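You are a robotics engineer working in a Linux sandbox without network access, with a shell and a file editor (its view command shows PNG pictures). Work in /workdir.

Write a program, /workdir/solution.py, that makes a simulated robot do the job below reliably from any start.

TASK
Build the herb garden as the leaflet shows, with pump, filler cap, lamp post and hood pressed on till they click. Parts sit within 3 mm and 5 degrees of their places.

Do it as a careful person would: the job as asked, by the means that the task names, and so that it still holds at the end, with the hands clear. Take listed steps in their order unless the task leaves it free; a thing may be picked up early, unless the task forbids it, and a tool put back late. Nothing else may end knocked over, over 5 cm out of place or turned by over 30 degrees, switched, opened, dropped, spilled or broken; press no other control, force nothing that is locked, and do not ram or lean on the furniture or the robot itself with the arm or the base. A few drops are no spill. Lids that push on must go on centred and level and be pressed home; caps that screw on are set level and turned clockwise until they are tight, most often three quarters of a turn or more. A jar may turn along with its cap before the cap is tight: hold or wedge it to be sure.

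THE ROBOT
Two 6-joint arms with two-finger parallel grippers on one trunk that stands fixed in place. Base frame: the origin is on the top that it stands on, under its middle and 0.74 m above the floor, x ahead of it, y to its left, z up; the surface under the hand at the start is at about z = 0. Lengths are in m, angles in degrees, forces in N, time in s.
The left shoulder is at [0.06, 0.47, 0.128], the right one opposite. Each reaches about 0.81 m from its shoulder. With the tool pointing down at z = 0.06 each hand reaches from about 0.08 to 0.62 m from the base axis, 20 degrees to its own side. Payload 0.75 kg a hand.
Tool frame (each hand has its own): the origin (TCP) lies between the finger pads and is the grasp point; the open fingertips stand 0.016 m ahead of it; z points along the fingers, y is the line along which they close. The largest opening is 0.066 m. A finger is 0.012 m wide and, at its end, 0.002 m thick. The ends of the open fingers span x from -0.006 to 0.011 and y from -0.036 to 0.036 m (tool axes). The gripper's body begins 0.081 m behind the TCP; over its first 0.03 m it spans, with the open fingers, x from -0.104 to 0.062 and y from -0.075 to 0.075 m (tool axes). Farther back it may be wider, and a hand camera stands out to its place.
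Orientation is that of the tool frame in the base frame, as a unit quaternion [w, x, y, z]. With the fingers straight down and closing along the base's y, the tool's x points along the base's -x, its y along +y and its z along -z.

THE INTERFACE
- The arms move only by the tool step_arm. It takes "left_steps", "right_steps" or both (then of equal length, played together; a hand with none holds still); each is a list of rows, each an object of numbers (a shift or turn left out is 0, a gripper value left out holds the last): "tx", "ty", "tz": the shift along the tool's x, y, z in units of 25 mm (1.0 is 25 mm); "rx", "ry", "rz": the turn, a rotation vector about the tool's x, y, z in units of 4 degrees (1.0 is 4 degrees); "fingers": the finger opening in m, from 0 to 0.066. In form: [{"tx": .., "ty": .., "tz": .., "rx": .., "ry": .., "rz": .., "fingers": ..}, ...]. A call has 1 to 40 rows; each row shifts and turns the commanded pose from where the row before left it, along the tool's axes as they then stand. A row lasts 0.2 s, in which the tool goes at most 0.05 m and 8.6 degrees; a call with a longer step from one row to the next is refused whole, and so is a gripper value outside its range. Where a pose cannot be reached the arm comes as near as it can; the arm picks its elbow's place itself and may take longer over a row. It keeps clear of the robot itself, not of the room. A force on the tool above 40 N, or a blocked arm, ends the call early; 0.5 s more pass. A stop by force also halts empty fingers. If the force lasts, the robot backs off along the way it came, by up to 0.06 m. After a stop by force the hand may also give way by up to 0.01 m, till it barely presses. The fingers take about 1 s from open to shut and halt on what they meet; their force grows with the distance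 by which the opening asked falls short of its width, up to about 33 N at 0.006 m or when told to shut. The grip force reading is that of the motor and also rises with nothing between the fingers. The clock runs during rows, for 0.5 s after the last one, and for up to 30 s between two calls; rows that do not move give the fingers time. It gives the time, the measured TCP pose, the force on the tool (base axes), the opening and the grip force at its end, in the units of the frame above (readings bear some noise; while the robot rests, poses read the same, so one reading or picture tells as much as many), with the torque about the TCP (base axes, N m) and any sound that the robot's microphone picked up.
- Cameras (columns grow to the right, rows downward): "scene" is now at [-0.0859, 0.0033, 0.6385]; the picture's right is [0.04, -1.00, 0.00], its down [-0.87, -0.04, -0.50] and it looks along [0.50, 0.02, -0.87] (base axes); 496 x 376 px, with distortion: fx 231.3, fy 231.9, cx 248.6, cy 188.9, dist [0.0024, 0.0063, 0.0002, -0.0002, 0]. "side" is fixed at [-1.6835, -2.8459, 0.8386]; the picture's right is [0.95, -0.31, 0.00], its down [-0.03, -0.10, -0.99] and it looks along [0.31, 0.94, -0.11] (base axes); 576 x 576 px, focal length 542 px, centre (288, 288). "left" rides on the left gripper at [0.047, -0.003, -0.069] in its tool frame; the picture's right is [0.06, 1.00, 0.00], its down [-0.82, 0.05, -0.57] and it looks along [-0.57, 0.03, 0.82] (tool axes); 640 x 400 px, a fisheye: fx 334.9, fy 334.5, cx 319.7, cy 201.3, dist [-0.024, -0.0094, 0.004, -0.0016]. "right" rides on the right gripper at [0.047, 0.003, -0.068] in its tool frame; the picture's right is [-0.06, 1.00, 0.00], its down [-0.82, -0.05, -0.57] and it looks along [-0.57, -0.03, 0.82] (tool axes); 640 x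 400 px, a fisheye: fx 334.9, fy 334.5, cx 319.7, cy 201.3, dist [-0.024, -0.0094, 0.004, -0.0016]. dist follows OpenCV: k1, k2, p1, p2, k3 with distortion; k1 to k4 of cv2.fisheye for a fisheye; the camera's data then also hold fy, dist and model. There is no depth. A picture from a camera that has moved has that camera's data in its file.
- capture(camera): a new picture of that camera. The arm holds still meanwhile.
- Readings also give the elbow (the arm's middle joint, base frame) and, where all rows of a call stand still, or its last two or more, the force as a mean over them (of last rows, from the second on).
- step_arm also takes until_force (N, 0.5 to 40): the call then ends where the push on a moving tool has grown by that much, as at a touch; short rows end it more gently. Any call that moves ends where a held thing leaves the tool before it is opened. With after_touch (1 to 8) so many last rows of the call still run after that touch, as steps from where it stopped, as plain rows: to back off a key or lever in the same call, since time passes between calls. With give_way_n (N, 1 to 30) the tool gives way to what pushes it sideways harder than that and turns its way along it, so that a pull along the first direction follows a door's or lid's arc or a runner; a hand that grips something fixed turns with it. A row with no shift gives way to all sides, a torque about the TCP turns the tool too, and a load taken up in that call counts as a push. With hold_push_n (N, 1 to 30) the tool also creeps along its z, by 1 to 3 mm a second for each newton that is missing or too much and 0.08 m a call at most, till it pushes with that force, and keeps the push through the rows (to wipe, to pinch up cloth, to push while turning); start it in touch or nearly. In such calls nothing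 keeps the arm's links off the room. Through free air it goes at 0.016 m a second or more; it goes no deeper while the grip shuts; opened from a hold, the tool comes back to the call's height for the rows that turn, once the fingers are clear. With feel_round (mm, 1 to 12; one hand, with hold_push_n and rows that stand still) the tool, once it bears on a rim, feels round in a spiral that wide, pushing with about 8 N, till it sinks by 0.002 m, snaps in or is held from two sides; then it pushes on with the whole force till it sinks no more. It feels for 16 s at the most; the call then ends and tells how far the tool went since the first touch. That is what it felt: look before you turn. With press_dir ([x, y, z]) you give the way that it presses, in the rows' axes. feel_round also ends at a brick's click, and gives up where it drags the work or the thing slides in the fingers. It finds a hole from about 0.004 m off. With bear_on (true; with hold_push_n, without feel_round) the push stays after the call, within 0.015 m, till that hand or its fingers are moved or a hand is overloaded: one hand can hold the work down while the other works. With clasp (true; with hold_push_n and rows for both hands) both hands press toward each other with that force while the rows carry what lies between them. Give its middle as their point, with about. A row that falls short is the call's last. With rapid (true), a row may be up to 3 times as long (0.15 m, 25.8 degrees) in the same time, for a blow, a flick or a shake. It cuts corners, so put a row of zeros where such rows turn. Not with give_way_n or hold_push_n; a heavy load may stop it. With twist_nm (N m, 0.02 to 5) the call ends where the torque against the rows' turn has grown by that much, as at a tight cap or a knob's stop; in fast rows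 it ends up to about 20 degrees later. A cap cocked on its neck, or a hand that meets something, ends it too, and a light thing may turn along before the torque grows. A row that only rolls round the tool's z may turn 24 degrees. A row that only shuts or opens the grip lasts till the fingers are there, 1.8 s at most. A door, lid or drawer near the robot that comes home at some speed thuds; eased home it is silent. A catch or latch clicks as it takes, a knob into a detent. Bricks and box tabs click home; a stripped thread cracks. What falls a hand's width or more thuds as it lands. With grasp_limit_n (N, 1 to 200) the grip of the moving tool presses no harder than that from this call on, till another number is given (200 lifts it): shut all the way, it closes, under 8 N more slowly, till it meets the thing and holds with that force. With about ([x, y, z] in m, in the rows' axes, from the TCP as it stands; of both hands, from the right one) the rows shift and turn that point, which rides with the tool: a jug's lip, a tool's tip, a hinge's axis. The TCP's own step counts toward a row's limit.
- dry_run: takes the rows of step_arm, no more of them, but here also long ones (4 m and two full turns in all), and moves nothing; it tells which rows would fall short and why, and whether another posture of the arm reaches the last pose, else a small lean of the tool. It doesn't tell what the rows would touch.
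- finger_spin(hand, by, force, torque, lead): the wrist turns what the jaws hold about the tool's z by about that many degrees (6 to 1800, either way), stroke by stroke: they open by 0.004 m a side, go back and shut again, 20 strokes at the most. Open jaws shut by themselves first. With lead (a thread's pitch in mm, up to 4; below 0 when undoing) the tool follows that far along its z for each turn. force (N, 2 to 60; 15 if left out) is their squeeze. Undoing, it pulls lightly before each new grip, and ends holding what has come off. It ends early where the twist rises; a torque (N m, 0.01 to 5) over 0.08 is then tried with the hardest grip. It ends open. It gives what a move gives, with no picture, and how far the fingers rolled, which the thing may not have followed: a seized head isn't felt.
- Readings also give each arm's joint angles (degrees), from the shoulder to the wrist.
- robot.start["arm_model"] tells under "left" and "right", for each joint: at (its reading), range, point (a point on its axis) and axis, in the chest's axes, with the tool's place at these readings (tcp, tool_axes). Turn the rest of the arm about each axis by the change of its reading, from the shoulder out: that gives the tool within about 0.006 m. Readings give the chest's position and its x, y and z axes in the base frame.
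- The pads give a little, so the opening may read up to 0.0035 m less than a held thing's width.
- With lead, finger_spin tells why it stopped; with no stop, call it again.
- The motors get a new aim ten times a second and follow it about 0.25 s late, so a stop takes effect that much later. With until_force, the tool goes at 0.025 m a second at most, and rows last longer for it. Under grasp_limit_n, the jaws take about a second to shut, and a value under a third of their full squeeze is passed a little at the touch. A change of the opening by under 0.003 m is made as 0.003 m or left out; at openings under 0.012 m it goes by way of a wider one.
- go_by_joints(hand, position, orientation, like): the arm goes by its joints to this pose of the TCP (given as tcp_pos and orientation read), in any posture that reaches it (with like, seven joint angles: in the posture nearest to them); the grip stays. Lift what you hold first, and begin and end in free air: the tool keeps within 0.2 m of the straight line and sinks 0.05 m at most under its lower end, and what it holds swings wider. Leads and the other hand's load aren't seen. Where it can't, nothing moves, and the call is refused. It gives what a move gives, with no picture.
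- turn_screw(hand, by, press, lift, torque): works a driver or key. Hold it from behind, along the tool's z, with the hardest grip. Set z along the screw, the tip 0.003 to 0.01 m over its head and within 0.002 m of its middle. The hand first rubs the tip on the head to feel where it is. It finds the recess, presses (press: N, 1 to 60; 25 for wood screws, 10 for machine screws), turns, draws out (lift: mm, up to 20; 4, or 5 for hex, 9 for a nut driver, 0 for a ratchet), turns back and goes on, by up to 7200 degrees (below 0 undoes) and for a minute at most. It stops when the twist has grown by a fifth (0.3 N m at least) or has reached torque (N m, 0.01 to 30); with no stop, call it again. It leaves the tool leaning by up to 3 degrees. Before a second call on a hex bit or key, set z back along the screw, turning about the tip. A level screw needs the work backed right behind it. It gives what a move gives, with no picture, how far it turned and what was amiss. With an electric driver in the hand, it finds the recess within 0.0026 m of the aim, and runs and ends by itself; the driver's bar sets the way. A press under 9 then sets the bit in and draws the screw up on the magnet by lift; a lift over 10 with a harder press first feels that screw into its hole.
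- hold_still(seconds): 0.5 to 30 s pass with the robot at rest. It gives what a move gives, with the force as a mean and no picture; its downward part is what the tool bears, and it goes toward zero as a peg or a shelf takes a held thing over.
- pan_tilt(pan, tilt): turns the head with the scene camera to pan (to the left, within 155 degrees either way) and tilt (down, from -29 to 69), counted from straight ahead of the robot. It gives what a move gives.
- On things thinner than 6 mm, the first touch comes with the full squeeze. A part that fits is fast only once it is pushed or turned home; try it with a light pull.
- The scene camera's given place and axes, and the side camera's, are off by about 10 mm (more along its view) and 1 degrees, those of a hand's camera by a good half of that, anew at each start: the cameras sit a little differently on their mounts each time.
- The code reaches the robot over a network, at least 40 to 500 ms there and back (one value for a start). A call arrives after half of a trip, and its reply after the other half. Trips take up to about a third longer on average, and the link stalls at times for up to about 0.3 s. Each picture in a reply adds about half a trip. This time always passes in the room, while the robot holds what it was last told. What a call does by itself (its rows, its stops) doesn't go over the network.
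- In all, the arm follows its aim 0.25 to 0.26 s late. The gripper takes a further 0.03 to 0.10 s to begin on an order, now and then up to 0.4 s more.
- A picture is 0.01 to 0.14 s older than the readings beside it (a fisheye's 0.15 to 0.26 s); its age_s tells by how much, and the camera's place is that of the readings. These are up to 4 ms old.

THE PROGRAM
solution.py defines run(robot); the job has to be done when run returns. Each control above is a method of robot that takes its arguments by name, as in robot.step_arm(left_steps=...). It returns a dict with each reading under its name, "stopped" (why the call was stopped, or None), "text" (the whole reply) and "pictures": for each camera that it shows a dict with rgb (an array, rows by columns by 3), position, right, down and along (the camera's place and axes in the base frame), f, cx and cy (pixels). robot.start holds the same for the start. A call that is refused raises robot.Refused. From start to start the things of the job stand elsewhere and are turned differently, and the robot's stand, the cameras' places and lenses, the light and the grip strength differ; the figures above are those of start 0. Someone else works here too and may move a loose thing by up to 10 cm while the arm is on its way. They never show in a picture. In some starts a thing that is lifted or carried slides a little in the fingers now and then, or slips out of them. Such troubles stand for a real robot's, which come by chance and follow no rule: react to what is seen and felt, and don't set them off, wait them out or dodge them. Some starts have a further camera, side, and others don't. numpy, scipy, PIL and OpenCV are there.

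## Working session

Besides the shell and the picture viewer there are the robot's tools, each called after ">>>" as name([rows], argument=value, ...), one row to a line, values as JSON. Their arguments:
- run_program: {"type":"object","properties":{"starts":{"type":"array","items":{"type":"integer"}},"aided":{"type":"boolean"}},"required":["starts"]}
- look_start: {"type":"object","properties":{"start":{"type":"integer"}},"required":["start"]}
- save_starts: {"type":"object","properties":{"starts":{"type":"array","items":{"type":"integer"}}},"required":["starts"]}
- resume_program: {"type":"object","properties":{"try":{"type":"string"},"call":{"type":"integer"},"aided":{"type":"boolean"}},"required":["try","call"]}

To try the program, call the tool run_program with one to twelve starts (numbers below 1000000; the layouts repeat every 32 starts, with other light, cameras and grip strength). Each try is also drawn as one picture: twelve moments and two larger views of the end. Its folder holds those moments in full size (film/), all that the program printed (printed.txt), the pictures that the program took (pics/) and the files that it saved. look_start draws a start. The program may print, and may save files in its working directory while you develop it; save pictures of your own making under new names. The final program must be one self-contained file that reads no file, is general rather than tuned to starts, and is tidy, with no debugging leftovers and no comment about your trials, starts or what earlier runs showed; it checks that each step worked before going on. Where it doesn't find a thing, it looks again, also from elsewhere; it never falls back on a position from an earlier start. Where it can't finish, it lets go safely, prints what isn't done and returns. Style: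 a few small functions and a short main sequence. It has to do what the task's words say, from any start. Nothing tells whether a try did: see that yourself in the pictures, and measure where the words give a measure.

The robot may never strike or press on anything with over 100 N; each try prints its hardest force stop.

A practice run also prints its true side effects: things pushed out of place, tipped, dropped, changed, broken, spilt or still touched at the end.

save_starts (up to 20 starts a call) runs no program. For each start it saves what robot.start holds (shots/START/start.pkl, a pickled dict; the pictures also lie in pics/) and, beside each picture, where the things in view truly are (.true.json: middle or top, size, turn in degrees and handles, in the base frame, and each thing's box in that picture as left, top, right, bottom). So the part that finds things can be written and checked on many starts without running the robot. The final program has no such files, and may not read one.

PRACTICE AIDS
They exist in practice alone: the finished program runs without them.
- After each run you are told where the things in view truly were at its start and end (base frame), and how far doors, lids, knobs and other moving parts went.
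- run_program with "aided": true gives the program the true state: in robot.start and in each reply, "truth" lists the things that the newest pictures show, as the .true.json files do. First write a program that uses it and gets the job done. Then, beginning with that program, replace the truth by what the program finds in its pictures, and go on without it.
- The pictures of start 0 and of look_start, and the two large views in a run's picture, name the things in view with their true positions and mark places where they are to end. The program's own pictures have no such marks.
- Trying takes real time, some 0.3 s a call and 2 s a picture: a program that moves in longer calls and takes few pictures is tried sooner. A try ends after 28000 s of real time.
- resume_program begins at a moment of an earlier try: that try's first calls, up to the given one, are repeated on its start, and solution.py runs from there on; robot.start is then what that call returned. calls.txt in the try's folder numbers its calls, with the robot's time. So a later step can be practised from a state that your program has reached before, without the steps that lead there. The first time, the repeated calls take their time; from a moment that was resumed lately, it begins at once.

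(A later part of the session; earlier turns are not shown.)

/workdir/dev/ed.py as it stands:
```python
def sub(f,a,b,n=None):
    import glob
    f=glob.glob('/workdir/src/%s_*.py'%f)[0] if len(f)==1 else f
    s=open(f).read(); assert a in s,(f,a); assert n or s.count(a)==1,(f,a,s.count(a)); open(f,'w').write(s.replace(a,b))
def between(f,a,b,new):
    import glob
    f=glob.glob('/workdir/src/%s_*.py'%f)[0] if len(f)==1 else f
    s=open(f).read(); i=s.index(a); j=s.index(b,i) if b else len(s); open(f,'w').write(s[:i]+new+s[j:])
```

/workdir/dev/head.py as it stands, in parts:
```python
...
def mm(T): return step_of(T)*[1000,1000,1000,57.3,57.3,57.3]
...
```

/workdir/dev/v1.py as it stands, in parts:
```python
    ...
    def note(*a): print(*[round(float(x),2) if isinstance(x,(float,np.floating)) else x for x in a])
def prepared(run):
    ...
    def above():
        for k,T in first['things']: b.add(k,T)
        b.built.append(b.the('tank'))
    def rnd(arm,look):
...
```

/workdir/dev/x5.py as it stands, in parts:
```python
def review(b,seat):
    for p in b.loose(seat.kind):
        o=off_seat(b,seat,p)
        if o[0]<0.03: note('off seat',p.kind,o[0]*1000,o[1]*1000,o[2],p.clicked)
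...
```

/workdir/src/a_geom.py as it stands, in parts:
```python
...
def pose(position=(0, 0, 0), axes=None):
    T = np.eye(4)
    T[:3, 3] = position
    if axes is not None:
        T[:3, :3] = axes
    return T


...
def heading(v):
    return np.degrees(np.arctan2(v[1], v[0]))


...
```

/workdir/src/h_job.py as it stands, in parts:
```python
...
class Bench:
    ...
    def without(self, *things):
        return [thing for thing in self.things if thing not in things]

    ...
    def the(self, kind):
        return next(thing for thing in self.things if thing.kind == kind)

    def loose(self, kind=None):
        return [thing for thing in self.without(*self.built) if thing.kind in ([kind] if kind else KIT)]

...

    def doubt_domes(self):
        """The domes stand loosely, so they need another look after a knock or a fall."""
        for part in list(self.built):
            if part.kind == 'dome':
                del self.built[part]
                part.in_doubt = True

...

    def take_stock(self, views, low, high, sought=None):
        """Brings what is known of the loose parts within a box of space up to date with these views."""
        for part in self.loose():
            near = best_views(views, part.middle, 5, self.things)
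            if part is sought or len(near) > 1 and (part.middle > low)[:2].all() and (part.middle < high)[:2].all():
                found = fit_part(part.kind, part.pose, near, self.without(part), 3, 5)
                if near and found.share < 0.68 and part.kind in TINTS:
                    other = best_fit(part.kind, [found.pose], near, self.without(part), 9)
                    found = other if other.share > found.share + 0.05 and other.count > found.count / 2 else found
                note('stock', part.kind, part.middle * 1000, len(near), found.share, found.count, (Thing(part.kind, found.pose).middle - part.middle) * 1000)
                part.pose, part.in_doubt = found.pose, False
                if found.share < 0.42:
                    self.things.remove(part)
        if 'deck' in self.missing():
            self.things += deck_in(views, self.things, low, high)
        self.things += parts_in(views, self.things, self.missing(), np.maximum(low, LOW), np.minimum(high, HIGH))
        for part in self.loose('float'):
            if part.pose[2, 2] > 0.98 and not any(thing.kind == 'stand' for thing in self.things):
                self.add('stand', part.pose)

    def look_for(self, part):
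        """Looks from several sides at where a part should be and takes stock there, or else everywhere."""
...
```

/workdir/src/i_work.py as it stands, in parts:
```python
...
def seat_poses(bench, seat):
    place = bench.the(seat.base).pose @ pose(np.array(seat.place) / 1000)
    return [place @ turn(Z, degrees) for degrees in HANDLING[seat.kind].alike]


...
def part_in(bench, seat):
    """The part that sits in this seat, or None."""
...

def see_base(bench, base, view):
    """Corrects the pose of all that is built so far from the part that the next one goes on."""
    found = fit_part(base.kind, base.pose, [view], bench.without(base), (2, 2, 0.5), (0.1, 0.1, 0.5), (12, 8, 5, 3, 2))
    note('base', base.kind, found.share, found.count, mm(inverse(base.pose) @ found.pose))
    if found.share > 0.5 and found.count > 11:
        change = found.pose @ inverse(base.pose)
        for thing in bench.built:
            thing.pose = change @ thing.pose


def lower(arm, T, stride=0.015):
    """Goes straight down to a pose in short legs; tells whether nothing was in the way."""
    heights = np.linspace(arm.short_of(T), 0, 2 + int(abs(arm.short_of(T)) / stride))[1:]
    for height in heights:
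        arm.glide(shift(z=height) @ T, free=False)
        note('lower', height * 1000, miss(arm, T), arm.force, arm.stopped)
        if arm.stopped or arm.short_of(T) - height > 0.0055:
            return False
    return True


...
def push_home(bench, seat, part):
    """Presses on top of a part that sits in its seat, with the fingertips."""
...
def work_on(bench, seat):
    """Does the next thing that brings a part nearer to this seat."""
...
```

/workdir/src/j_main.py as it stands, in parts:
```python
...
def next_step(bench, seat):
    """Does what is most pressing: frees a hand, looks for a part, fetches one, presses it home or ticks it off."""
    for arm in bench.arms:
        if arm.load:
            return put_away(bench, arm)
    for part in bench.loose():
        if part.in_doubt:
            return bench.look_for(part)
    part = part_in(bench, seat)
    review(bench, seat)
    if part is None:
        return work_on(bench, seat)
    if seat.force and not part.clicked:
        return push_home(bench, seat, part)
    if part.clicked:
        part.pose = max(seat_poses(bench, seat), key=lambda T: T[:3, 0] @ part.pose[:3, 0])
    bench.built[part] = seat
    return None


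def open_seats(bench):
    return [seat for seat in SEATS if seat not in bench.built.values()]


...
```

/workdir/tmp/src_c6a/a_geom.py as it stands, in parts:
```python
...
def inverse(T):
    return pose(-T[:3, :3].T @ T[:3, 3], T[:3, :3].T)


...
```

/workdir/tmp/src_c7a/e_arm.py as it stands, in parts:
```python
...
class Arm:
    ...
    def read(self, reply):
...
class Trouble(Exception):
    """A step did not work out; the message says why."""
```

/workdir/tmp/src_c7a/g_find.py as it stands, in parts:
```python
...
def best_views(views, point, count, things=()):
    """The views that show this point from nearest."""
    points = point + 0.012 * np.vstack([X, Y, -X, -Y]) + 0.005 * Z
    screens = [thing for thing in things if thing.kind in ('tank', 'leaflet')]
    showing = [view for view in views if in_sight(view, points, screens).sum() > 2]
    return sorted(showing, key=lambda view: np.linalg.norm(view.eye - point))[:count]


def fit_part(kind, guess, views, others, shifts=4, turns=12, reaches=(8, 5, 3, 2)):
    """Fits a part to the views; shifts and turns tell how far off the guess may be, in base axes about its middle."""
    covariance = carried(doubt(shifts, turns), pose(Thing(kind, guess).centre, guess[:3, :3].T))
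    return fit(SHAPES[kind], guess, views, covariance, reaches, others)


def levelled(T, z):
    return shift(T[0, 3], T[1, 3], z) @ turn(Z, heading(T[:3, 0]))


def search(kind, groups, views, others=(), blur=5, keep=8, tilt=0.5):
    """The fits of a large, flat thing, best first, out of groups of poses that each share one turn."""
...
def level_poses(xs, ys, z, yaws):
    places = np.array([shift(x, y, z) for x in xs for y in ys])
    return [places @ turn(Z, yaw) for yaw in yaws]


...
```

```bash
cd /workdir; python - <<'E'
exec(open('dev/ed.py').read())
between('j','    for part in bench.loose():\n        if part.in_doubt','def open_seats','''    for thing in bench.things:
        if thing.in_doubt:
            return bench.look_for(thing)
    review(bench, seat)
    for other in open_seats(bench):
        part = other.kind == seat.kind and part_in(bench, other)
        if part and (part.clicked or not seat.force):
            return tick_off(bench, other, part)
    part = part_in(bench, seat)
    return push_home(bench, seat, part) if part else work_on(bench, seat)


def tick_off(bench, seat, part):
    if part.clicked:
        part.pose = max(seat_poses(bench, seat), key=lambda T: T[:3, 0] @ part.pose[:3, 0])
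    bench.built[part], part.in_doubt = seat, False


''')
between('i','def see_base','def lower','''def see_base(bench, base, view):
    """Corrects the pose of all that is built so far from the part that the next one goes on."""
    found = fit_part(base.kind, base.pose, [view], bench.without(base), (2, 2, 0.5), (0.1, 0.1, 0.5), (12, 8, 5, 3, 2))
    note('base', base.kind, found.share, found.count, mm(inverse(base.pose) @ found.pose))
    if found.share > 0.5 and found.count > 11:
        bench.shift_built(base, found.pose)
    elif found.share < 0.3 and found.count > 40:
        bench.the('tank').in_doubt = True
        raise Trouble('the %s is not where it was' % base.kind)


''')
sub('h','''    def doubt_domes(self):''','''    def shift_built(self, base, T):
        """Takes all that is built along with one of its parts to a new pose."""
        change = T @ inverse(base.pose)
        for thing in self.built:
            thing.pose = change @ thing.pose

    def doubt_domes(self):''')
sub('h','''    def take_stock(self, views, low, high, sought=None):
        """Brings what is known of the loose parts within a box of space up to date with these views."""
''','''    def find_garden(self, views):
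        """Brings the pose of the tank and of all that is built on it up to date with these views."""
        base = [thing for thing in self.built if thing.kind in ('tank', 'deck')][-1]
        near, others, tank = best_views(views, base.middle, 5), self.without(base), self.the('tank')
        found = fit_part(base.kind, base.pose, near, others, (3, 3, 0.5), (0.1, 0.1, 1))
        if tank.in_doubt and near and found.share < 0.5:
            (x, y, z), steps = base.pose[:3, 3], np.arange(-0.12, 0.12, 0.012)
            poses = level_poses(x + steps, y + steps, z, heading(base.pose[:3, 0]) + np.arange(-40, 41, 4))
            found = search(base.kind, poses, near[:3], (), 17, 6)[0]
        note('garden', base.kind, found.share, found.count, mm(inverse(base.pose) @ found.pose))
        if found.share > 0.5 and found.count > 200:
            self.shift_built(base, levelled(found.pose, base.pose[2, 3]))
        tank.in_doubt = False

    def take_stock(self, views, low, high, sought=None):
        """Brings what is known of the things within a box of space up to date with these views."""
        self.find_garden(views)
''')
E
sed -i "s/b.built.append(b.the('tank'))/b.built[b.the('tank')]=None/" dev/v1.py; cat dev/v1.py dev/va
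```

```text
# offline replay of the survey of logged runs; compares with the truth of the layout
exec(open('/workdir/dev/off.py').read())
exec(open('/workdir/dev/aid.py').read().split('def aided_bench')[0])
import os
if os.environ.get("V"):
    def note(*a): print(*[round(float(x),2) if isinstance(x,(float,np.floating)) else x for x in a])
def prepared(run):
    """bench and views just before take_stock (calibration cached in tmp/cal)"""
    L=looks(run); first=L[min(L)]; b=Bench(Fake(first['start'])); cache='/workdir/tmp/cal/%s.pkl'%run; os.makedirs('/workdir/tmp/cal',exist_ok=True)
    ck=[int(l.split()[0]) for l in open(first['run']+'/log.txt') if 'CHECKPOINT s-1' in l or 'Traceback' in l][:1] or [80]
    old=pickle.load(open(cache,'rb')) if os.path.exists(cache) else None; b.views=[]
    def above():
        for k,T in first['things']: b.add(k,T)
        b.built[b.the('tank')]=None
    def rnd(arm,look):
        views=[]
        if old: arm.errors,arm.sightings=old[arm.side]; look=arm.look
        for k,d in L.items():
            if k<=ck[0] and d['side']==arm.side:
                arm.q,arm.width=d['q'],d['width']; arm.capture=lambda:View(picture(d['run'],d['pic'],d['side'])); views.append(look()); views[-1].n=k; views[-1].arm=arm
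        arm.white=white_of(views)
        for view in views: view.pose,view.tints=arm.tool_at(view.q)@arm.mount(),tints_of(view,arm.white)
        b.views+=views
        return views
    b.look_from_above,b.look_round,b.park,b.take_stock=above,rnd,lambda arm:None,lambda *a:None
    b.survey(); del b.take_stock; pickle.dump({a.side:(a.errors,a.sightings) for a in b.arms},open(cache,'wb'))
    return b
def truth(run):
    T={}
    for k,d in looks(run).items():
        if k<70:
            for t in d['truth'] or []: T[(t['name'],tuple(np.round(t['centre'],2)))]=t
    if not T:
        for f in glob.glob('/workdir/shots/%d/pics/*.true.json'%(int(run.split('start')[1])%32)):
            d=json.load(open(f))
            for t in (d['things'] if isinstance(d,dict) else d): T[(t['name'],tuple(t['centre']))]=t
    return [t for t in T.values() if t['name'] in KINDS]
def compare(b,tr):
    M=np.eye(4); ps=[p for p in b.loose() if any(KINDS[t['name']]==p.kind for t in tr)]
    for it in range(6):
        E=[min(((apply(M,t['centre']),t) for t in tr if KINDS[t['name']]==p.kind),key=lambda x:np.linalg.norm(x[0]-p.middle)) for p in ps]
        r=np.array([p.middle-c for p,(c,t) in zip(ps,E)]); w=1/(1+(np.linalg.norm(r-np.median(r,0)*(it==0),axis=1)/0.003)**2)
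        J=np.array([np.c_[np.eye(3),np.cross(Z,c)] for c,t in E]); s=np.linalg.lstsq((J*w[:,None,None]).reshape(-1,4),(r*w[:,None]).ravel(),rcond=None)[0]; M=motion(np.r_[s[:3],0,0,s[3]])@M
    b.M=M
    return [(p.kind,np.round(p.middle*1000),np.round(e*1000),round(angle(p.pose[:3,2],Z)),t['tilt']) for p,e,(c,t) in zip(ps,r,E) if np.linalg.norm(e)>0.003 or min(abs(angle(p.pose[:3,2],Z)-abs(t['tilt'])),abs(180-angle(p.pose[:3,2],Z)-abs(t['tilt'])) if p.kind=='cap' else 99)>6]
if __name__=='__main__' and 'v1' in sys.argv[0]:
  for run in sys.argv[1:]:
    b=prepared(run); t=time.time(); b.take_stock(b.views,LOW,HIGH-0.05*Z)
    print(run,'%.0fs'%(time.time()-t),'sightings',[sum(s[1] is not None for s in a.sightings) for a in b.arms],'missing',b.missing(),compare(b,truth(run)))
    pickle.dump([(t.kind,t.pose) for t in b.things if t.kind in SHAPES],open('/workdir/tmp/cal/%s.things'%run,'wb'))
#!/bin/bash
# all survey sets, two processes
cd /workdir; export OMP_NUM_THREADS=1 OPENBLAS_NUM_THREADS=1; R=($(ls runs | grep -E "${1:-^016}")); A=(); B=(); for i in "${!R[@]}"; do if ((i%2)); then A+=(${R[$i]}); else B+=(${R[$i]}); fi; done
python3 dev/v1.py ${A[@]} > tmp/o1 2>&1 & python3 dev/v1.py ${B[@]} > tmp/o2 2>&1; wait; cat tmp/o1 tmp/o2 | sed 's/array//g; s/  */ /g; s/\. / /g;s/\.,/,/g'
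```

```bash
cd /workdir; python - <<'E'
exec(open('dev/ed.py').read())
sub('h','self.shift_built(base, levelled(found.pose, base.pose[2, 3]))','self.shift_built(base, found.pose)')
E
time dev/va '016_start(32|49)'; python dev/p7.py 28 | cut -c1-300; dev/mk
```

```text
016_start49 31s sightings [11, 12] missing [] [('pot', ([113, 304, 23.]), ([-1, -0, -3.]), 177, 180)]
016_start32 32s sightings [10, 12] missing [] [('pot', ([ 82, 296, 23.]), ([-2, -1, -3.]), 178, 180)]
28 [] 26s rest-pump(126>90) rest-pump(90>0) rest-cap(180>90) rest-pot(180>78) pot cost 4.7 rest-hood(0>0) r12/6
1937 solution.py
real	0m34.474s
user	1m5.640s
sys	0m1.045s
```

>>> run_program(starts=[64,65,69,72,75,84,92,78,71,95], aided=true)

```text
start 64: the program ran to its end; ended at 1086 s after 520 calls; force stops 0; side effects: none; picture: runs/020_start64/film.png
truly, at the start (base frame, m): level float middle [0.411, 0.299, 0.06], turned -90.0 degrees; pot deck middle [0.44, -0.001, 0.033], turned -90.0 degrees; net pot middle [0.236, 0.219, 0.042], turned -90.0 degrees; seed plug middle [0.242, 0.466, 0.013], turned 163.0 degrees; seedling dome middle [0.223, -0.211, 0.036], turned -90.0 degrees; net pot middle [0.094, 0.289, 0.026], turned 91.0 degrees; seed plug middle [0.192, 0.462, 0.013], turned 164.0 degrees; seedling dome middle [0.305, -0.211, 0.036], turned -90.0 degrees; net pot middle [0.295, 0.412, 0.042], turned -103.0 degrees; seed plug middle [0.379, 0.405, 0.045], turned 23.0 degrees; seedling dome middle [0.387, -0.211, 0.036], turned -90.0 degrees; net pot middle [0.281, 0.334, 0.042], turned 30.0 degrees; seed plug middle [0.548, 0.386, 0.013], turned -91.0 degrees; seedling dome middle [0.469, -0.211, 0.036], turned -90.0 degrees; water pump middle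 [0.478, 0.315, 0.031], turned -88.0 degrees; filler cap middle [0.405, 0.243, 0.023], turned 123.0 degrees
truly, at the end (base frame, m): pot deck middle [0.256, -0.001, 0.1], turned -90.0 degrees; net pot middle [0.255, -0.118, 0.081], turned -35.0 degrees; seed plug middle [0.256, 0.054, 0.088], turned 1.0 degrees; seedling dome middle [0.223, -0.211, 0.036], turned -90.0 degrees; net pot middle [0.258, 0.118, 0.081], turned -163.0 degrees; seed plug middle [0.192, 0.462, 0.013], turned 164.0 degrees; seedling dome middle [0.305, -0.211, 0.036], turned -90.0 degrees; net pot middle [0.256, 0.054, 0.081], turned 165.0 degrees; seed plug middle [0.255, -0.118, 0.088], turned 68.0 degrees; seedling dome middle [0.387, -0.211, 0.036], turned -90.0 degrees; net pot middle [0.256, -0.056, 0.081], turned 80.0 degrees; seed plug middle [0.255, -0.056, 0.088], turned 17.0 degrees; seedling dome middle [0.469, -0.211, 0.036], turned -90.0 degrees; water pump middle [0.271, -0.001, 0.045], turned 90.0 degrees; filler cap middle [0.256, -0.001, 0.113], turned 89.0 degrees; lamp post middle [0.346, -0.276, 0.03], turned 90.0 degrees
Trying again: the plug cannot be reached
Trying again: the plug cannot be reached
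Trying again: the plug cannot be reached
Trying again: the plug cannot be reached
Trying again: the plug cannot be reached
Trying again: the plug cannot be reached
Trying again: the plug cannot be reached
Trying again: the plug cannot be reached
Trying again: the plug cannot be reached
Trying again: the plug cannot be reached

start 65: the program ran to its end; ended at 1483 s after 954 calls; force stops 0; side effects: none; picture: runs/020_start65/film.png
truly, at the start (base frame, m): level float middle [0.411, 0.299, 0.06], turned -90.0 degrees; pot deck middle [0.44, -0.001, 0.033], turned -90.0 degrees; net pot middle [0.235, 0.201, 0.042], turned -134.0 degrees; seed plug middle [0.358, 0.403, 0.045], turned 4.0 degrees; seedling dome middle [0.223, -0.211, 0.036], turned -90.0 degrees; net pot middle [0.212, 0.333, 0.042], turned -58.0 degrees; seed plug middle [0.44, 0.362, 0.045], turned -102.0 degrees; seedling dome middle [0.305, -0.211, 0.036], turned -90.0 degrees; net pot middle [0.321, 0.219, 0.042], turned -90.0 degrees; seed plug middle [0.504, 0.388, 0.045], turned 65.0 degrees; seedling dome middle [0.387, -0.211, 0.036], turned -90.0 degrees; net pot middle [0.195, 0.42, 0.042], turned -38.0 degrees; seed plug middle [0.466, 0.27, 0.045], turned 167.0 degrees; seedling dome middle [0.469, -0.211, 0.036], turned -90.0 degrees; water pump middle [0.495, 0.334, 0.031], turned -114.0 degrees; filler cap middle [0.252, 0.438, 0.018], turned 153.0 degrees
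truly, at the end (base frame, m): pot deck middle [0.256, -0.002, 0.1], turned -90.0 degrees; net pot middle [0.235, 0.201, 0.042], turned -134.0 degrees; seed plug middle [0.358, 0.403, 0.045], turned 4.0 degrees; seedling dome middle [0.223, -0.211, 0.036], turned -90.0 degrees; net pot middle [0.212, 0.333, 0.042], turned -58.0 degrees; seed plug middle [0.44, 0.362, 0.045], turned -102.0 degrees; seedling dome middle [0.305, -0.211, 0.036], turned -90.0 degrees; net pot middle [0.321, 0.219, 0.042], turned -90.0 degrees; seed plug middle [0.504, 0.388, 0.045], turned 65.0 degrees; seedling dome middle [0.387, -0.211, 0.036], turned -90.0 degrees; net pot middle [0.195, 0.42, 0.042], turned -38.0 degrees; seed plug middle [0.466, 0.27, 0.045], turned 167.0 degrees; seedling dome middle [0.469, -0.211, 0.036], turned -90.0 degrees; water pump middle [0.271, -0.001, 0.045], turned -90.0 degrees; filler cap middle [0.255, -0.002, 0.124], turned 178.0 degrees; lamp post middle [0.346, -0.276, 0.03], turned 90.0 degrees
Trying again: the cap does not go in
Trying again: the cap does not go in
Trying again: the cap does not go in
Trying again: the cap does not go in
Trying again: the cap does not go in
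Trying again: the cap does not go in
Trying again: out of reach

start 69: the program ran to its end; ended at 859 s after 411 calls; force stops 0; side effects: none; picture: runs/020_start69/film.png
truly, at the start (base frame, m): level float middle [0.411, 0.299, 0.06], turned -90.0 degrees; pot deck middle [0.44, -0.001, 0.033], turned -90.0 degrees; net pot middle [0.092, 0.207, 0.026], turned 137.0 degrees; seed plug middle [0.201, 0.401, 0.045], turned 155.0 degrees; seedling dome middle [0.223, -0.211, 0.036], turned -90.0 degrees; net pot middle [0.275, 0.41, 0.042], turned 127.0 degrees; seed plug middle [0.354, 0.421, 0.045], turned 132.0 degrees; seedling dome middle [0.305, -0.211, 0.036], turned -90.0 degrees; net pot middle [0.321, 0.219, 0.042], turned -90.0 degrees; seed plug middle [0.422, 0.241, 0.045], turned 22.0 degrees; seedling dome middle [0.399, -0.209, 0.036], turned 83.0 degrees; net pot middle [0.459, 0.323, 0.042], turned 88.0 degrees; seed plug middle [0.375, 0.358, 0.045], turned -123.0 degrees; seedling dome middle [0.469, -0.211, 0.036], turned -90.0 degrees; water pump middle [0.293, 0.302, 0.031], turned -177.0 degrees; filler cap middle [0.474, 0.259, 0.023], turned -90.0 degrees
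truly, at the end (base frame, m): level float middle [0.213, -0.002, 0.066], turned -84.0 degrees; pot deck middle [0.257, 0.0, 0.1], turned -90.0 degrees; net pot middle [0.258, 0.118, 0.081], turned 89.0 degrees; seed plug middle [0.201, 0.401, 0.045], turned 155.0 degrees; seedling dome middle [0.223, -0.211, 0.036], turned -90.0 degrees; net pot middle [0.257, 0.057, 0.081], turned 27.0 degrees; seed plug middle [0.354, 0.421, 0.045], turned 133.0 degrees; seedling dome middle [0.305, -0.211, 0.036], turned -90.0 degrees; net pot middle [0.256, -0.118, 0.081], turned -29.0 degrees; seed plug middle [0.257, -0.118, 0.088], turned 65.0 degrees; seedling dome middle [0.399, -0.209, 0.036], turned 83.0 degrees; net pot middle [0.258, -0.055, 0.081], turned 123.0 degrees; seed plug middle [0.257, -0.056, 0.088], turned -85.0 degrees; seedling dome middle [0.469, -0.211, 0.036], turned -90.0 degrees; water pump middle [0.271, -0.001, 0.045], turned -90.0 degrees; filler cap middle [0.257, 0.0, 0.113], turned -21.0 degrees
Trying again: the left arm was stopped on its way
Trying again: the left arm was stopped on its way
Trying again: the left arm was stopped on its way
Trying again: the left arm was stopped on its way
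Trying again: the left arm was stopped on its way
Trying again: the left arm was stopped on its way
Trying again: the left arm was stopped on its way
Trying again: the left arm was stopped on its way
Trying again: the left arm was stopped on its way
Trying again: the left arm was stopped on its way
Trying again: the left arm was stopped on its way
Trying again: the left arm was stopped on its way
Trying again: the left arm was stopped on its way
Trying again: the left arm was stopped on its way
Trying again: the left arm was stopped on its way
Trying again: the left arm was stopped on its way
Trying again: the left arm was stopped on its way
Trying again: the left arm was stopped on its way
Trying again: the left arm was stopped on its way
Trying again: the left arm was stopped on its way

start 72: the program ran to its end; ended at 1124 s after 588 calls; force stops 0; side effects: none; picture: runs/020_start72/film.png
truly, at the start (base frame, m): level float middle [0.411, 0.299, 0.06], turned -90.0 degrees; pot deck middle [0.44, -0.001, 0.033], turned -90.0 degrees; net pot middle [0.236, 0.219, 0.042], turned -90.0 degrees; seed plug middle [0.36, 0.463, 0.013], turned -178.0 degrees; seedling dome middle [0.093, -0.182, 0.026], turned 73.0 degrees; net pot middle [0.312, 0.368, 0.042], turned -87.0 degrees; seed plug middle [0.15, 0.228, 0.013], turned 74.0 degrees; seedling dome middle [0.305, -0.211, 0.036], turned -90.0 degrees; net pot middle [0.375, 0.206, 0.042], turned 108.0 degrees; seed plug middle [0.389, 0.336, 0.045], turned -6.0 degrees; seedling dome middle [0.387, -0.211, 0.036], turned -90.0 degrees; net pot middle [0.321, 0.299, 0.042], turned -90.0 degrees; seed plug middle [0.156, 0.349, 0.013], turned -56.0 degrees; seedling dome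 middle [0.469, -0.211, 0.036], turned -90.0 degrees; water pump middle [0.482, 0.201, 0.031], turned 63.0 degrees; filler cap middle [0.493, 0.281, 0.023], turned -7.0 degrees
truly, at the end (base frame, m): level float middle [0.213, -0.001, 0.066], turned -35.0 degrees; pot deck middle [0.256, -0.001, 0.1], turned -90.0 degrees; net pot middle [0.257, -0.119, 0.081], turned -32.0 degrees; seed plug middle [0.256, 0.055, 0.088], turned 97.0 degrees; seedling dome middle [0.257, -0.119, 0.115], turned -168.0 degrees; net pot middle [0.255, 0.117, 0.081], turned -165.0 degrees; seed plug middle [0.257, -0.056, 0.088], turned 73.0 degrees; seedling dome middle [0.255, 0.117, 0.115], turned 166.0 degrees; net pot middle [0.257, -0.057, 0.081], turned 157.0 degrees; seed plug middle [0.256, -0.119, 0.088], turned 38.0 degrees; seedling dome middle [0.255, 0.055, 0.115], turned -128.0 degrees; net pot middle [0.256, 0.054, 0.081], turned -44.0 degrees; seed plug middle [0.256, 0.117, 0.088], turned 29.0 degrees; seedling dome middle [0.257, -0.056, 0.115], turned -5.0 degrees; filler cap middle [0.256, -0.001, 0.113], turned 160.0 degrees; lamp post middle [0.332, 0.0, 0.191], turned 90.0 degrees
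Trying again: the plug cannot be reached

start 75: the program ran to its end; ended at 1139 s after 583 calls; force stops 0; side effects: none; picture: runs/020_start75/film.png
truly, at the start (base frame, m): level float middle [0.411, 0.299, 0.06], turned -90.0 degrees; pot deck middle [0.44, -0.001, 0.033], turned -90.0 degrees; net pot middle [0.158, 0.251, 0.019], turned 109.0 degrees; seed plug middle [0.257, 0.425, 0.045], turned -4.0 degrees; seedling dome middle [0.223, -0.211, 0.036], turned -90.0 degrees; net pot middle [0.376, 0.374, 0.042], turned 34.0 degrees; seed plug middle [0.195, 0.306, 0.045], turned -66.0 degrees; seedling dome middle [0.305, -0.211, 0.036], turned -90.0 degrees; net pot middle [0.188, 0.371, 0.042], turned 52.0 degrees; seed plug middle [0.451, 0.462, 0.013], turned 164.0 degrees; seedling dome middle [0.387, -0.211, 0.036], turned -90.0 degrees; net pot middle [0.298, 0.362, 0.042], turned 47.0 degrees; seed plug middle [0.364, 0.243, 0.045], turned -98.0 degrees; seedling dome middle [0.469, -0.211, 0.036], turned -90.0 degrees; water pump middle [0.478, 0.319, 0.031], turned 94.0 degrees; filler cap middle [0.423, 0.208, 0.023], turned -140.0 degrees
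truly, at the end (base frame, m): level float middle [0.214, -0.001, 0.066], turned -83.0 degrees; pot deck middle [0.257, -0.001, 0.1], turned -90.0 degrees; net pot middle [0.257, 0.117, 0.081], turned 178.0 degrees; seed plug middle [0.257, 0.054, 0.088], turned -43.0 degrees; seedling dome middle [0.257, 0.117, 0.115], turned -111.0 degrees; net pot middle [0.256, 0.055, 0.081], turned -77.0 degrees; seed plug middle [0.255, -0.057, 0.088], turned 35.0 degrees; seedling dome middle [0.257, 0.055, 0.115], turned -147.0 degrees; net pot middle [0.256, -0.056, 0.081], turned 166.0 degrees; seed plug middle [0.256, 0.117, 0.088], turned -120.0 degrees; seedling dome middle [0.257, -0.057, 0.115], turned 97.0 degrees; net pot middle [0.257, -0.118, 0.081], turned -89.0 degrees; seed plug middle [0.258, -0.118, 0.088], turned -35.0 degrees; seedling dome middle [0.257, -0.119, 0.115], turned -23.0 degrees; water pump middle [0.271, -0.001, 0.045], turned -90.0 degrees; filler cap middle [0.257, -0.001, 0.113], turned -148.0 degrees

start 84: the program ran to its end; ended at 580 s after 328 calls; force stops 0; side effects: none; picture: runs/020_start84/film.png
truly, at the start (base frame, m): level float middle [0.411, 0.299, 0.06], turned -90.0 degrees; pot deck middle [0.44, -0.001, 0.033], turned -90.0 degrees; net pot middle [0.245, 0.373, 0.042], turned 85.0 degrees; seed plug middle [0.23, 0.298, 0.045], turned 73.0 degrees; seedling dome middle [0.19, -0.206, 0.036], turned 60.0 degrees; net pot middle [0.31, 0.456, 0.019], turned -8.0 degrees; seed plug middle [0.45, 0.28, 0.045], turned -82.0 degrees; seedling dome middle [0.305, -0.211, 0.036], turned -90.0 degrees; net pot middle [0.33, 0.248, 0.042], turned -38.0 degrees; seed plug middle [0.256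, 0.208, 0.045], turned 102.0 degrees; seedling dome middle [0.387, -0.211, 0.036], turned -90.0 degrees; net pot middle [0.505, 0.342, 0.042], turned -33.0 degrees; seed plug middle [0.421, 0.409, 0.045], turned 104.0 degrees; seedling dome middle [0.523, -0.276, 0.03], turned 172.0 degrees; water pump middle [0.491, 0.417, 0.031], turned -5.0 degrees; filler cap middle [0.179, 0.387, 0.019], turned 88.0 degrees
truly, at the end (base frame, m): level float middle [0.214, 0.0, 0.066], turned -67.0 degrees; pot deck middle [0.266, -0.014, 0.114], turned 84.0 degrees; net pot middle [0.245, 0.373, 0.042], turned 85.0 degrees; seed plug middle [0.23, 0.298, 0.045], turned 73.0 degrees; seedling dome middle [0.19, -0.206, 0.036], turned 60.0 degrees; net pot middle [0.31, 0.456, 0.019], turned -8.0 degrees; seed plug middle [0.45, 0.28, 0.045], turned -82.0 degrees; seedling dome middle [0.305, -0.211, 0.036], turned -90.0 degrees; net pot middle [0.33, 0.248, 0.042], turned -38.0 degrees; seed plug middle [0.256, 0.208, 0.045], turned 102.0 degrees; seedling dome middle [0.387, -0.211, 0.036], turned -90.0 degrees; net pot middle [0.505, 0.342, 0.042], turned -33.0 degrees; seed plug middle [0.421, 0.409, 0.045], turned 104.0 degrees; seedling dome middle [0.523, -0.276, 0.03], turned 172.0 degrees; water pump middle [0.271, -0.001, 0.045], turned -90.0 degrees; filler cap middle [0.178, 0.387, 0.019], turned 87.0 degrees
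Trying again: the deck does not go in
Trying again: there is no place for the deck
Trying again: there is no place for the deck
Trying again: there is no place for the deck
Trying again: there is no place for the deck
Trying again: there is no place for the deck
Trying again: there is no place for the deck
Trying again: there is no place for the deck
Trying again: there is no place for the deck
Trying again: there is no place for the deck
Trying again: there is no place for the deck
Trying again: there is no place for the deck
Trying again: there is no place for the deck
Trying again: there is no place for the deck
Trying again: there is no place for the deck
Trying again: there is no place for the deck
Trying again: there is no place for the deck
Trying again: there is no place for the deck
Trying again: there is no place for the deck
Trying again: there is no place for the deck

start 92: the program ran to its end; ended at 1124 s after 609 calls; force stops 0; side effects: none; picture: runs/020_start92/film.png
truly, at the start (base frame, m): level float middle [0.411, 0.299, 0.06], turned -90.0 degrees; pot deck middle [0.44, -0.001, 0.033], turned -90.0 degrees; net pot middle [0.398, 0.209, 0.042], turned -158.0 degrees; seed plug middle [0.453, 0.463, 0.013], turned 178.0 degrees; seedling dome middle [0.169, -0.307, 0.03], turned 177.0 degrees; net pot middle [0.222, 0.518, 0.026], turned -7.0 degrees; seed plug middle [0.325, 0.367, 0.045], turned -60.0 degrees; seedling dome middle [0.283, -0.367, 0.036], turned 50.0 degrees; net pot middle [0.208, 0.286, 0.042], turned 92.0 degrees; seed plug middle [0.335, 0.316, 0.045], turned -172.0 degrees; seedling dome middle [0.299, -0.209, 0.036], turned -93.0 degrees; net pot middle [0.316, 0.212, 0.042], turned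 104.0 degrees; seed plug middle [0.453, 0.27, 0.045], turned -83.0 degrees; seedling dome middle [0.469, -0.211, 0.036], turned -90.0 degrees; water pump middle [0.32, 0.452, 0.019], turned -178.0 degrees; filler cap middle [0.55, 0.339, 0.007], turned -170.0 degrees
truly, at the end (base frame, m): pot deck middle [0.256, 0.0, 0.1], turned -90.0 degrees; net pot middle [0.257, -0.057, 0.081], turned -94.0 degrees; seed plug middle [0.255, 0.119, 0.088], turned 70.0 degrees; seedling dome middle [0.257, -0.119, 0.115], turned 112.0 degrees; net pot middle [0.256, 0.118, 0.081], turned 31.0 degrees; seed plug middle [0.257, -0.057, 0.088], turned -18.0 degrees; seedling dome middle [0.257, -0.058, 0.115], turned 117.0 degrees; net pot middle [0.257, 0.056, 0.081], turned 67.0 degrees; seed plug middle [0.257, -0.119, 0.088], turned 31.0 degrees; seedling dome middle [0.257, 0.118, 0.115], turned -165.0 degrees; net pot middle [0.257, -0.118, 0.081], turned 93.0 degrees; seed plug middle [0.256, 0.056, 0.088], turned 144.0 degrees; seedling dome middle [0.257, 0.055, 0.115], turned 6.0 degrees; filler cap middle [0.256, 0.0, 0.113], turned -90.0 degrees; lamp post middle [0.332, -0.001, 0.191], turned 90.0 degrees; lamp hood middle [0.287, 0.0, 0.31], turned -91.0 degrees
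Trying again: the left arm was stopped on its way
Trying again: the plug is not where it was

start 78: the program ran to its end; ended at 1301 s after 582 calls; force stops 0; side effects: none; picture: runs/020_start78/film.png
truly, at the start (base frame, m): level float middle [0.411, 0.299, 0.06], turned -90.0 degrees; pot deck middle [0.431, 0.061, 0.033], turned -91.0 degrees; net pot middle [0.236, 0.219, 0.042], turned -90.0 degrees; seed plug middle [0.311, 0.426, 0.045], turned -79.0 degrees; seedling dome middle [0.223, -0.211, 0.036], turned -90.0 degrees; net pot middle [0.216, 0.348, 0.042], turned 77.0 degrees; seed plug middle [0.36, 0.291, 0.045], turned 158.0 degrees; seedling dome middle [0.305, -0.211, 0.036], turned -90.0 degrees; net pot middle [0.306, 0.197, 0.042], turned -97.0 degrees; seed plug middle [0.31, 0.368, 0.045], turned 123.0 degrees; seedling dome middle [0.387, -0.211, 0.036], turned -90.0 degrees; net pot middle [0.469, 0.458, 0.02], turned -11.0 degrees; seed plug middle [0.481, 0.353, 0.045], turned -59.0 degrees; seedling dome middle [0.469, -0.211, 0.036], turned -90.0 degrees; water pump middle [0.5, 0.418, 0.031], turned -5.0 degrees; filler cap middle [0.5, 0.278, 0.023], turned -88.0 degrees
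truly, at the end (base frame, m): pot deck middle [0.255, -0.001, 0.1], turned -90.0 degrees; net pot middle [0.255, -0.12, 0.081], turned -34.0 degrees; seed plug middle [0.255, 0.117, 0.088], turned 113.0 degrees; seedling dome middle [0.255, 0.117, 0.115], turned -106.0 degrees; net pot middle [0.255, 0.054, 0.081], turned 128.0 degrees; seed plug middle [0.255, -0.119, 0.088], turned -149.0 degrees; seedling dome middle [0.255, 0.055, 0.115], turned -160.0 degrees; net pot middle [0.256, -0.057, 0.081], turned -171.0 degrees; seed plug middle [0.256, -0.057, 0.088], turned -10.0 degrees; seedling dome middle [0.255, -0.057, 0.115], turned 60.0 degrees; net pot middle [0.255, 0.117, 0.081], turned 96.0 degrees; seed plug middle [0.256, 0.055, 0.088], turned -168.0 degrees; seedling dome middle [0.255, -0.12, 0.115], turned -55.0 degrees; filler cap middle [0.255, -0.001, 0.113], turned 61.0 degrees; lamp post middle [0.332, -0.001, 0.191], turned 90.0 degrees; lamp hood middle [0.287, -0.001, 0.31], turned -91.0 degrees
Trying again: out of reach
Trying again: the pot is not where it was

start 71: the program ran to its end; ended at 1106 s after 515 calls; force stops 0; side effects: none; picture: runs/020_start71/film.png
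truly, at the start (base frame, m): level float middle [0.411, 0.349, 0.06], turned -90.0 degrees; pot deck middle [0.44, 0.049, 0.033], turned -90.0 degrees; net pot middle [0.159, 0.209, 0.019], turned 86.0 degrees; seed plug middle [0.272, 0.51, 0.013], turned 20.0 degrees; seedling dome middle [0.223, -0.161, 0.036], turned -90.0 degrees; net pot middle [0.466, 0.376, 0.042], turned 58.0 degrees; seed plug middle [0.191, 0.524, 0.013], turned 180.0 degrees; seedling dome middle [0.305, -0.161, 0.036], turned -90.0 degrees; net pot middle [0.256, 0.246, 0.042], turned 168.0 degrees; seed plug middle [0.33, 0.424, 0.045], turned -99.0 degrees; seedling dome middle [0.387, -0.161, 0.036], turned -90.0 degrees; net pot middle [0.272, 0.416, 0.042], turned 9.0 degrees; seed plug middle [0.381, 0.447, 0.045], turned 89.0 degrees; seedling dome middle [0.469, -0.161, 0.036], turned -90.0 degrees; water pump middle [0.348, 0.362, 0.031], turned 146.0 degrees; filler cap middle [0.406, 0.279, 0.023], turned 90.0 degrees
truly, at the end (base frame, m): pot deck middle [0.255, 0.05, 0.1], turned -90.0 degrees; net pot middle [0.255, 0.168, 0.081], turned -90.0 degrees; seed plug middle [0.256, 0.107, 0.088], turned -15.0 degrees; seedling dome middle [0.223, -0.161, 0.036], turned -90.0 degrees; net pot middle [0.256, 0.107, 0.081], turned -39.0 degrees; seed plug middle [0.191, 0.524, 0.013], turned 180.0 degrees; seedling dome middle [0.305, -0.161, 0.036], turned -90.0 degrees; net pot middle [0.255, -0.067, 0.081], turned 176.0 degrees; seed plug middle [0.255, -0.068, 0.088], turned 26.0 degrees; seedling dome middle [0.387, -0.161, 0.036], turned -90.0 degrees; net pot middle [0.256, -0.005, 0.081], turned -149.0 degrees; seed plug middle [0.256, -0.006, 0.088], turned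 54.0 degrees; seedling dome middle [0.469, -0.161, 0.036], turned -90.0 degrees; filler cap middle [0.255, 0.05, 0.113], turned -34.0 degrees; lamp post middle [0.346, -0.226, 0.03], turned 90.0 degrees; lamp hood middle [0.346, -0.317, 0.028], turned 0.0 degrees
Trying again: the plug cannot be reached
Trying again: the plug cannot be reached
Trying again: the plug cannot be reached
Trying again: the plug cannot be reached
Trying again: the plug cannot be reached
Trying again: the plug cannot be reached
Trying again: the plug cannot be reached
Trying again: the plug cannot be reached
Trying again: the plug cannot be reached
Trying again: the plug cannot be reached

start 95: the program ran to its end; ended at 1197 s after 616 calls; force stops 0; side effects: none; picture: runs/020_start95/film.png
truly, at the start (base frame, m): level float middle [0.411, 0.299, 0.06], turned -90.0 degrees; pot deck middle [0.44, -0.001, 0.033], turned -90.0 degrees; net pot middle [0.159, 0.264, 0.019], turned 99.0 degrees; seed plug middle [0.493, 0.256, 0.045], turned -91.0 degrees; seedling dome middle [0.223, -0.211, 0.036], turned -90.0 degrees; net pot middle [0.275, 0.461, 0.02], turned 146.0 degrees; seed plug middle [0.487, 0.428, 0.045], turned -16.0 degrees; seedling dome middle [0.305, -0.211, 0.036], turned -90.0 degrees; net pot middle [0.331, 0.224, 0.042], turned 162.0 degrees; seed plug middle [0.463, 0.205, 0.045], turned 133.0 degrees; seedling dome middle [0.387, -0.211, 0.036], turned -90.0 degrees; net pot middle [0.411, 0.382, 0.042], turned 177.0 degrees; seed plug middle [0.364, 0.474, 0.013], turned 178.0 degrees; seedling dome middle [0.469, -0.211, 0.036], turned -90.0 degrees; water pump middle [0.467, 0.324, 0.031], turned 12.0 degrees; filler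 cap middle [0.285, 0.362, 0.023], turned 60.0 degrees
truly, at the end (base frame, m): pot deck middle [0.256, -0.001, 0.1], turned -90.0 degrees; net pot middle [0.256, 0.054, 0.081], turned 165.0 degrees; seed plug middle [0.256, -0.056, 0.088], turned -96.0 degrees; seedling dome middle [0.256, 0.117, 0.115], turned -122.0 degrees; net pot middle [0.256, 0.117, 0.081], turned -108.0 degrees; seed plug middle [0.257, 0.054, 0.088], turned -149.0 degrees; seedling dome middle [0.256, 0.054, 0.115], turned -111.0 degrees; net pot middle [0.255, -0.119, 0.081], turned -131.0 degrees; seed plug middle [0.256, -0.12, 0.088], turned 25.0 degrees; seedling dome middle [0.256, -0.057, 0.115], turned 81.0 degrees; net pot middle [0.256, -0.057, 0.081], turned -141.0 degrees; seed plug middle [0.256, 0.116, 0.088], turned 75.0 degrees; seedling dome middle [0.255, -0.12, 0.115], turned -22.0 degrees; filler cap middle [0.256, -0.001, 0.113], turned 6.0 degrees; lamp post middle [0.332, -0.001, 0.191], turned 90.0 degrees; lamp hood middle [0.287, 0.0, 0.31], turned -91.0 degrees
Trying again: the pot is not where it was
```

```bash
cd /workdir; for r in runs/020_*; do echo $r $(grep -E "DONE|GAVE|Error|cpu" $r/log.txt | cut -c1-80); done; echo; grep -n -B14 -A6 "stopped on its way" runs/020_start69/log.txt | head -50 | cut -c1-260
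```

```text
runs/020_start64 519 1081.3 GAVE UP plug 520 1085.5 cpu 123
runs/020_start65 build(b); log('GAVE UP '+open_seats(b)[0].kind if open_seats(b) else 'DONE') if s.n>=s.cap: raise RuntimeError('call cap') RuntimeError: call cap 954 1483.0 cpu 103
runs/020_start69 410 855.6 GAVE UP plug 411 858.5 cpu 130
runs/020_start71 514 1100.5 GAVE UP plug 515 1105.6 cpu 125
runs/020_start72 587 1118.5 DONE 588 1123.8 cpu 108
runs/020_start75 582 1133.0 DONE 583 1138.7 cpu 97
runs/020_start78 581 1294.7 DONE 582 1301.0 cpu 101
runs/020_start84 319 562.1 GAVE UP deck 328 580.3 cpu 68
runs/020_start92 608 1118.7 DONE 609 1124.2 cpu 110
runs/020_start95 615 1191.3 DONE 616 1196.5 cpu 102

261- 376  754.1 load plug 0.69 83 [-2.97 -0.22  2.36 -0.31  3.25  0.1 ]
262- 376  754.1 base deck 0.98 54 [ 0.15 -0.24  0.11 -0.01 -0.    0.09]
263- 382  762.4 above [ 1.41 -0.83 47.98]
264- 383  764.0 lower 5.99 [-0.3   0.55  7.37] [ 1.3 -6.3  0.8] None
265- 384  765.7 lower 0.0 [-0.31  0.46  1.28] [ 2.5 -5.7  2. ] None
266- 385  767.5 lower 24.86 [-1.28 -0.1  23.02] [-0.1 -1.8  1.5] None
267- 386  769.1 lower 12.43 [-0.72 -0.02 14.21] [ 1.  -2.9  0.7] None
268- 387  770.9 lower 0.0 [ 1.15 -1.33  0.65] [ 0.8 -3.2  9.2] None
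269- 390  774.3 see plug 0.8 70 [0.07 0.56 0.81]
270- 390  774.3 off seat plug 0.57 0.81 1.29 False
271- 390  774.3 CHECKPOINT s9
272- 390  774.3 ===== plug 56 drop 0.0 from [205.64 402.33  45.38] tilt 1.46 left 4.24 leans 1.46 0.11
273- 390  774.3 route 0.01 1
274- 391  784.3    >> step_arm {} stopped in row 28 (left hand): the arm was blocked (upper arm on something outside); the commanded pose is now the measured one
275: 391  784.3 TROUBLE the left arm was stopped on its way
276- 391  784.3 ===== plug 56 drop 0.0 from [205.64 402.33  45.38] tilt 1.46 left 4.24 leans 1.46 0.11
277- 392  788.1    >> step_arm {} stopped in row 5 (left hand): the arm was blocked (upper arm on something outside); the commanded pose is now the measured one
278: 392  788.1 TROUBLE the left arm was stopped on its way
279- 392  788.1 ===== plug 56 drop 0.0 from [205.64 402.33  45.38] tilt 1.46 left 4.24 leans 1.46 0.11
280- 393  791.6    >> step_arm {} stopped in row 5 (left hand): the arm was blocked (upper arm on something outside); the commanded pose is now the measured one
281: 393  791.6 TROUBLE the left arm was stopped on its way
282- 393  791.6 ===== plug 56 drop 0.0 from [205.64 402.33  45.38] tilt 1.46 left 4.24 leans 1.46 0.11
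283- 394  796.0    >> step_arm {} stopped in row 5 (left hand): the arm was blocked (upper arm on something outside); the commanded pose is now the measured one
284: 394  796.0 TROUBLE the left arm was stopped on its way
285- 394  796.0 ===== plug 56 drop 0.0 from [205.64 402.33  45.38] tilt 1.46 left 4.24 leans 1.46 0.11
286- 395  799.2    >> step_arm {} stopped in row 5 (left hand): the arm was blocked (upper arm on something outside); the commanded pose is now the measured one
287: 395  799.2 TROUBLE the left arm was stopped on its way
288- 395  799.2 ===== plug 56 drop 0.0 from [205.64 402.33  45.38] tilt 1.46 left 4.24 leans 1.46 0.11
289- 396  803.1    >> step_arm {} stopped in row 5 (left hand): the arm was blocked (upper arm on something outside); the commanded pose is now the measured one
290: 396  803.1 TROUBLE the left arm was stopped on its way
291- 396  803.1 ===== plug 56 drop 0.0 from [205.64 402.33  45.38] tilt 1.46 left 4.24 leans 1.46 0.11
292- 397  807.0    >> step_arm {} stopped in row 5 (left hand): the arm was blocked (upper arm on something outside); the commanded pose is now the measured one
293: 397  807.0 TROUBLE the left arm was stopped on its way
294- 397  807.0 ===== plug 56 drop 0.0 from [205.64 402.33  45.38] tilt 1.46 left 4.24 leans 1.46 0.11
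295- 398  810.9    >> step_arm {} stopped in row 5 (left hand): the arm was blocked (upper arm on something outside); the commanded pose is now the measured one
296: 398  810.9 TROUBLE the left arm was stopped on its way
297- 398  810.9 ===== plug 56 drop 0.0 from [205.64 402.33  45.38] tilt 1.46 left 4.24 leans 1.46 0.11
298- 399  815.2    >> step_arm {} stopped in row 5 (left hand): the arm was blocked (upper arm on something outside); the commanded pose is now the measured one
299: 399  815.2 TROUBLE the left arm was stopped on its way
300- 399  815.2 ===== plug 56 drop 0.0 from [205.64 402.33  45.38] tilt 1.46 left 4.24 leans 1.46 0.11
301- 400  819.3    >> step_arm {} stopped in row 5 (left hand): the arm was blocked (upper arm on something outside); the commanded pose is now the measured one
302: 400  819.3 TROUBLE the left arm was stopped on its way
303- 400  819.3 ===== plug 56 drop 0.0 from [205.64 402.33  45.38] tilt 1.46 left 4.24 leans 1.46 0.11
304- 401  823.1    >> step_arm {} stopped in row 4 (left hand): the arm was blocked (upper arm on something outside); the commanded pose is now the measured one
305: 401  823.1 TROUBLE the left arm was stopped on its way
306- 401  823.1 ===== plug 56 drop 0.0 from [205.64 402.33  45.38] tilt 1.46 left 4.24 leans 1.46 0.11
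307- 402  826.9    >> step_arm {} stopped in row 5 (left hand): the arm was blocked (upper arm on something outside); the commanded pose is now the measured one
308: 402  826.9 TROUBLE the left arm was stopped on its way
309- 402  826.9 ===== plug 56 drop 0.0 from [205.64 402.33  45.38] tilt 1.46 left 4.24 leans 1.46 0.11
310- 403  830.5    >> step_arm {} stopped in row 5 (left hand): the arm was blocked (upper arm on something outside); the commanded pose is now the measured one
```

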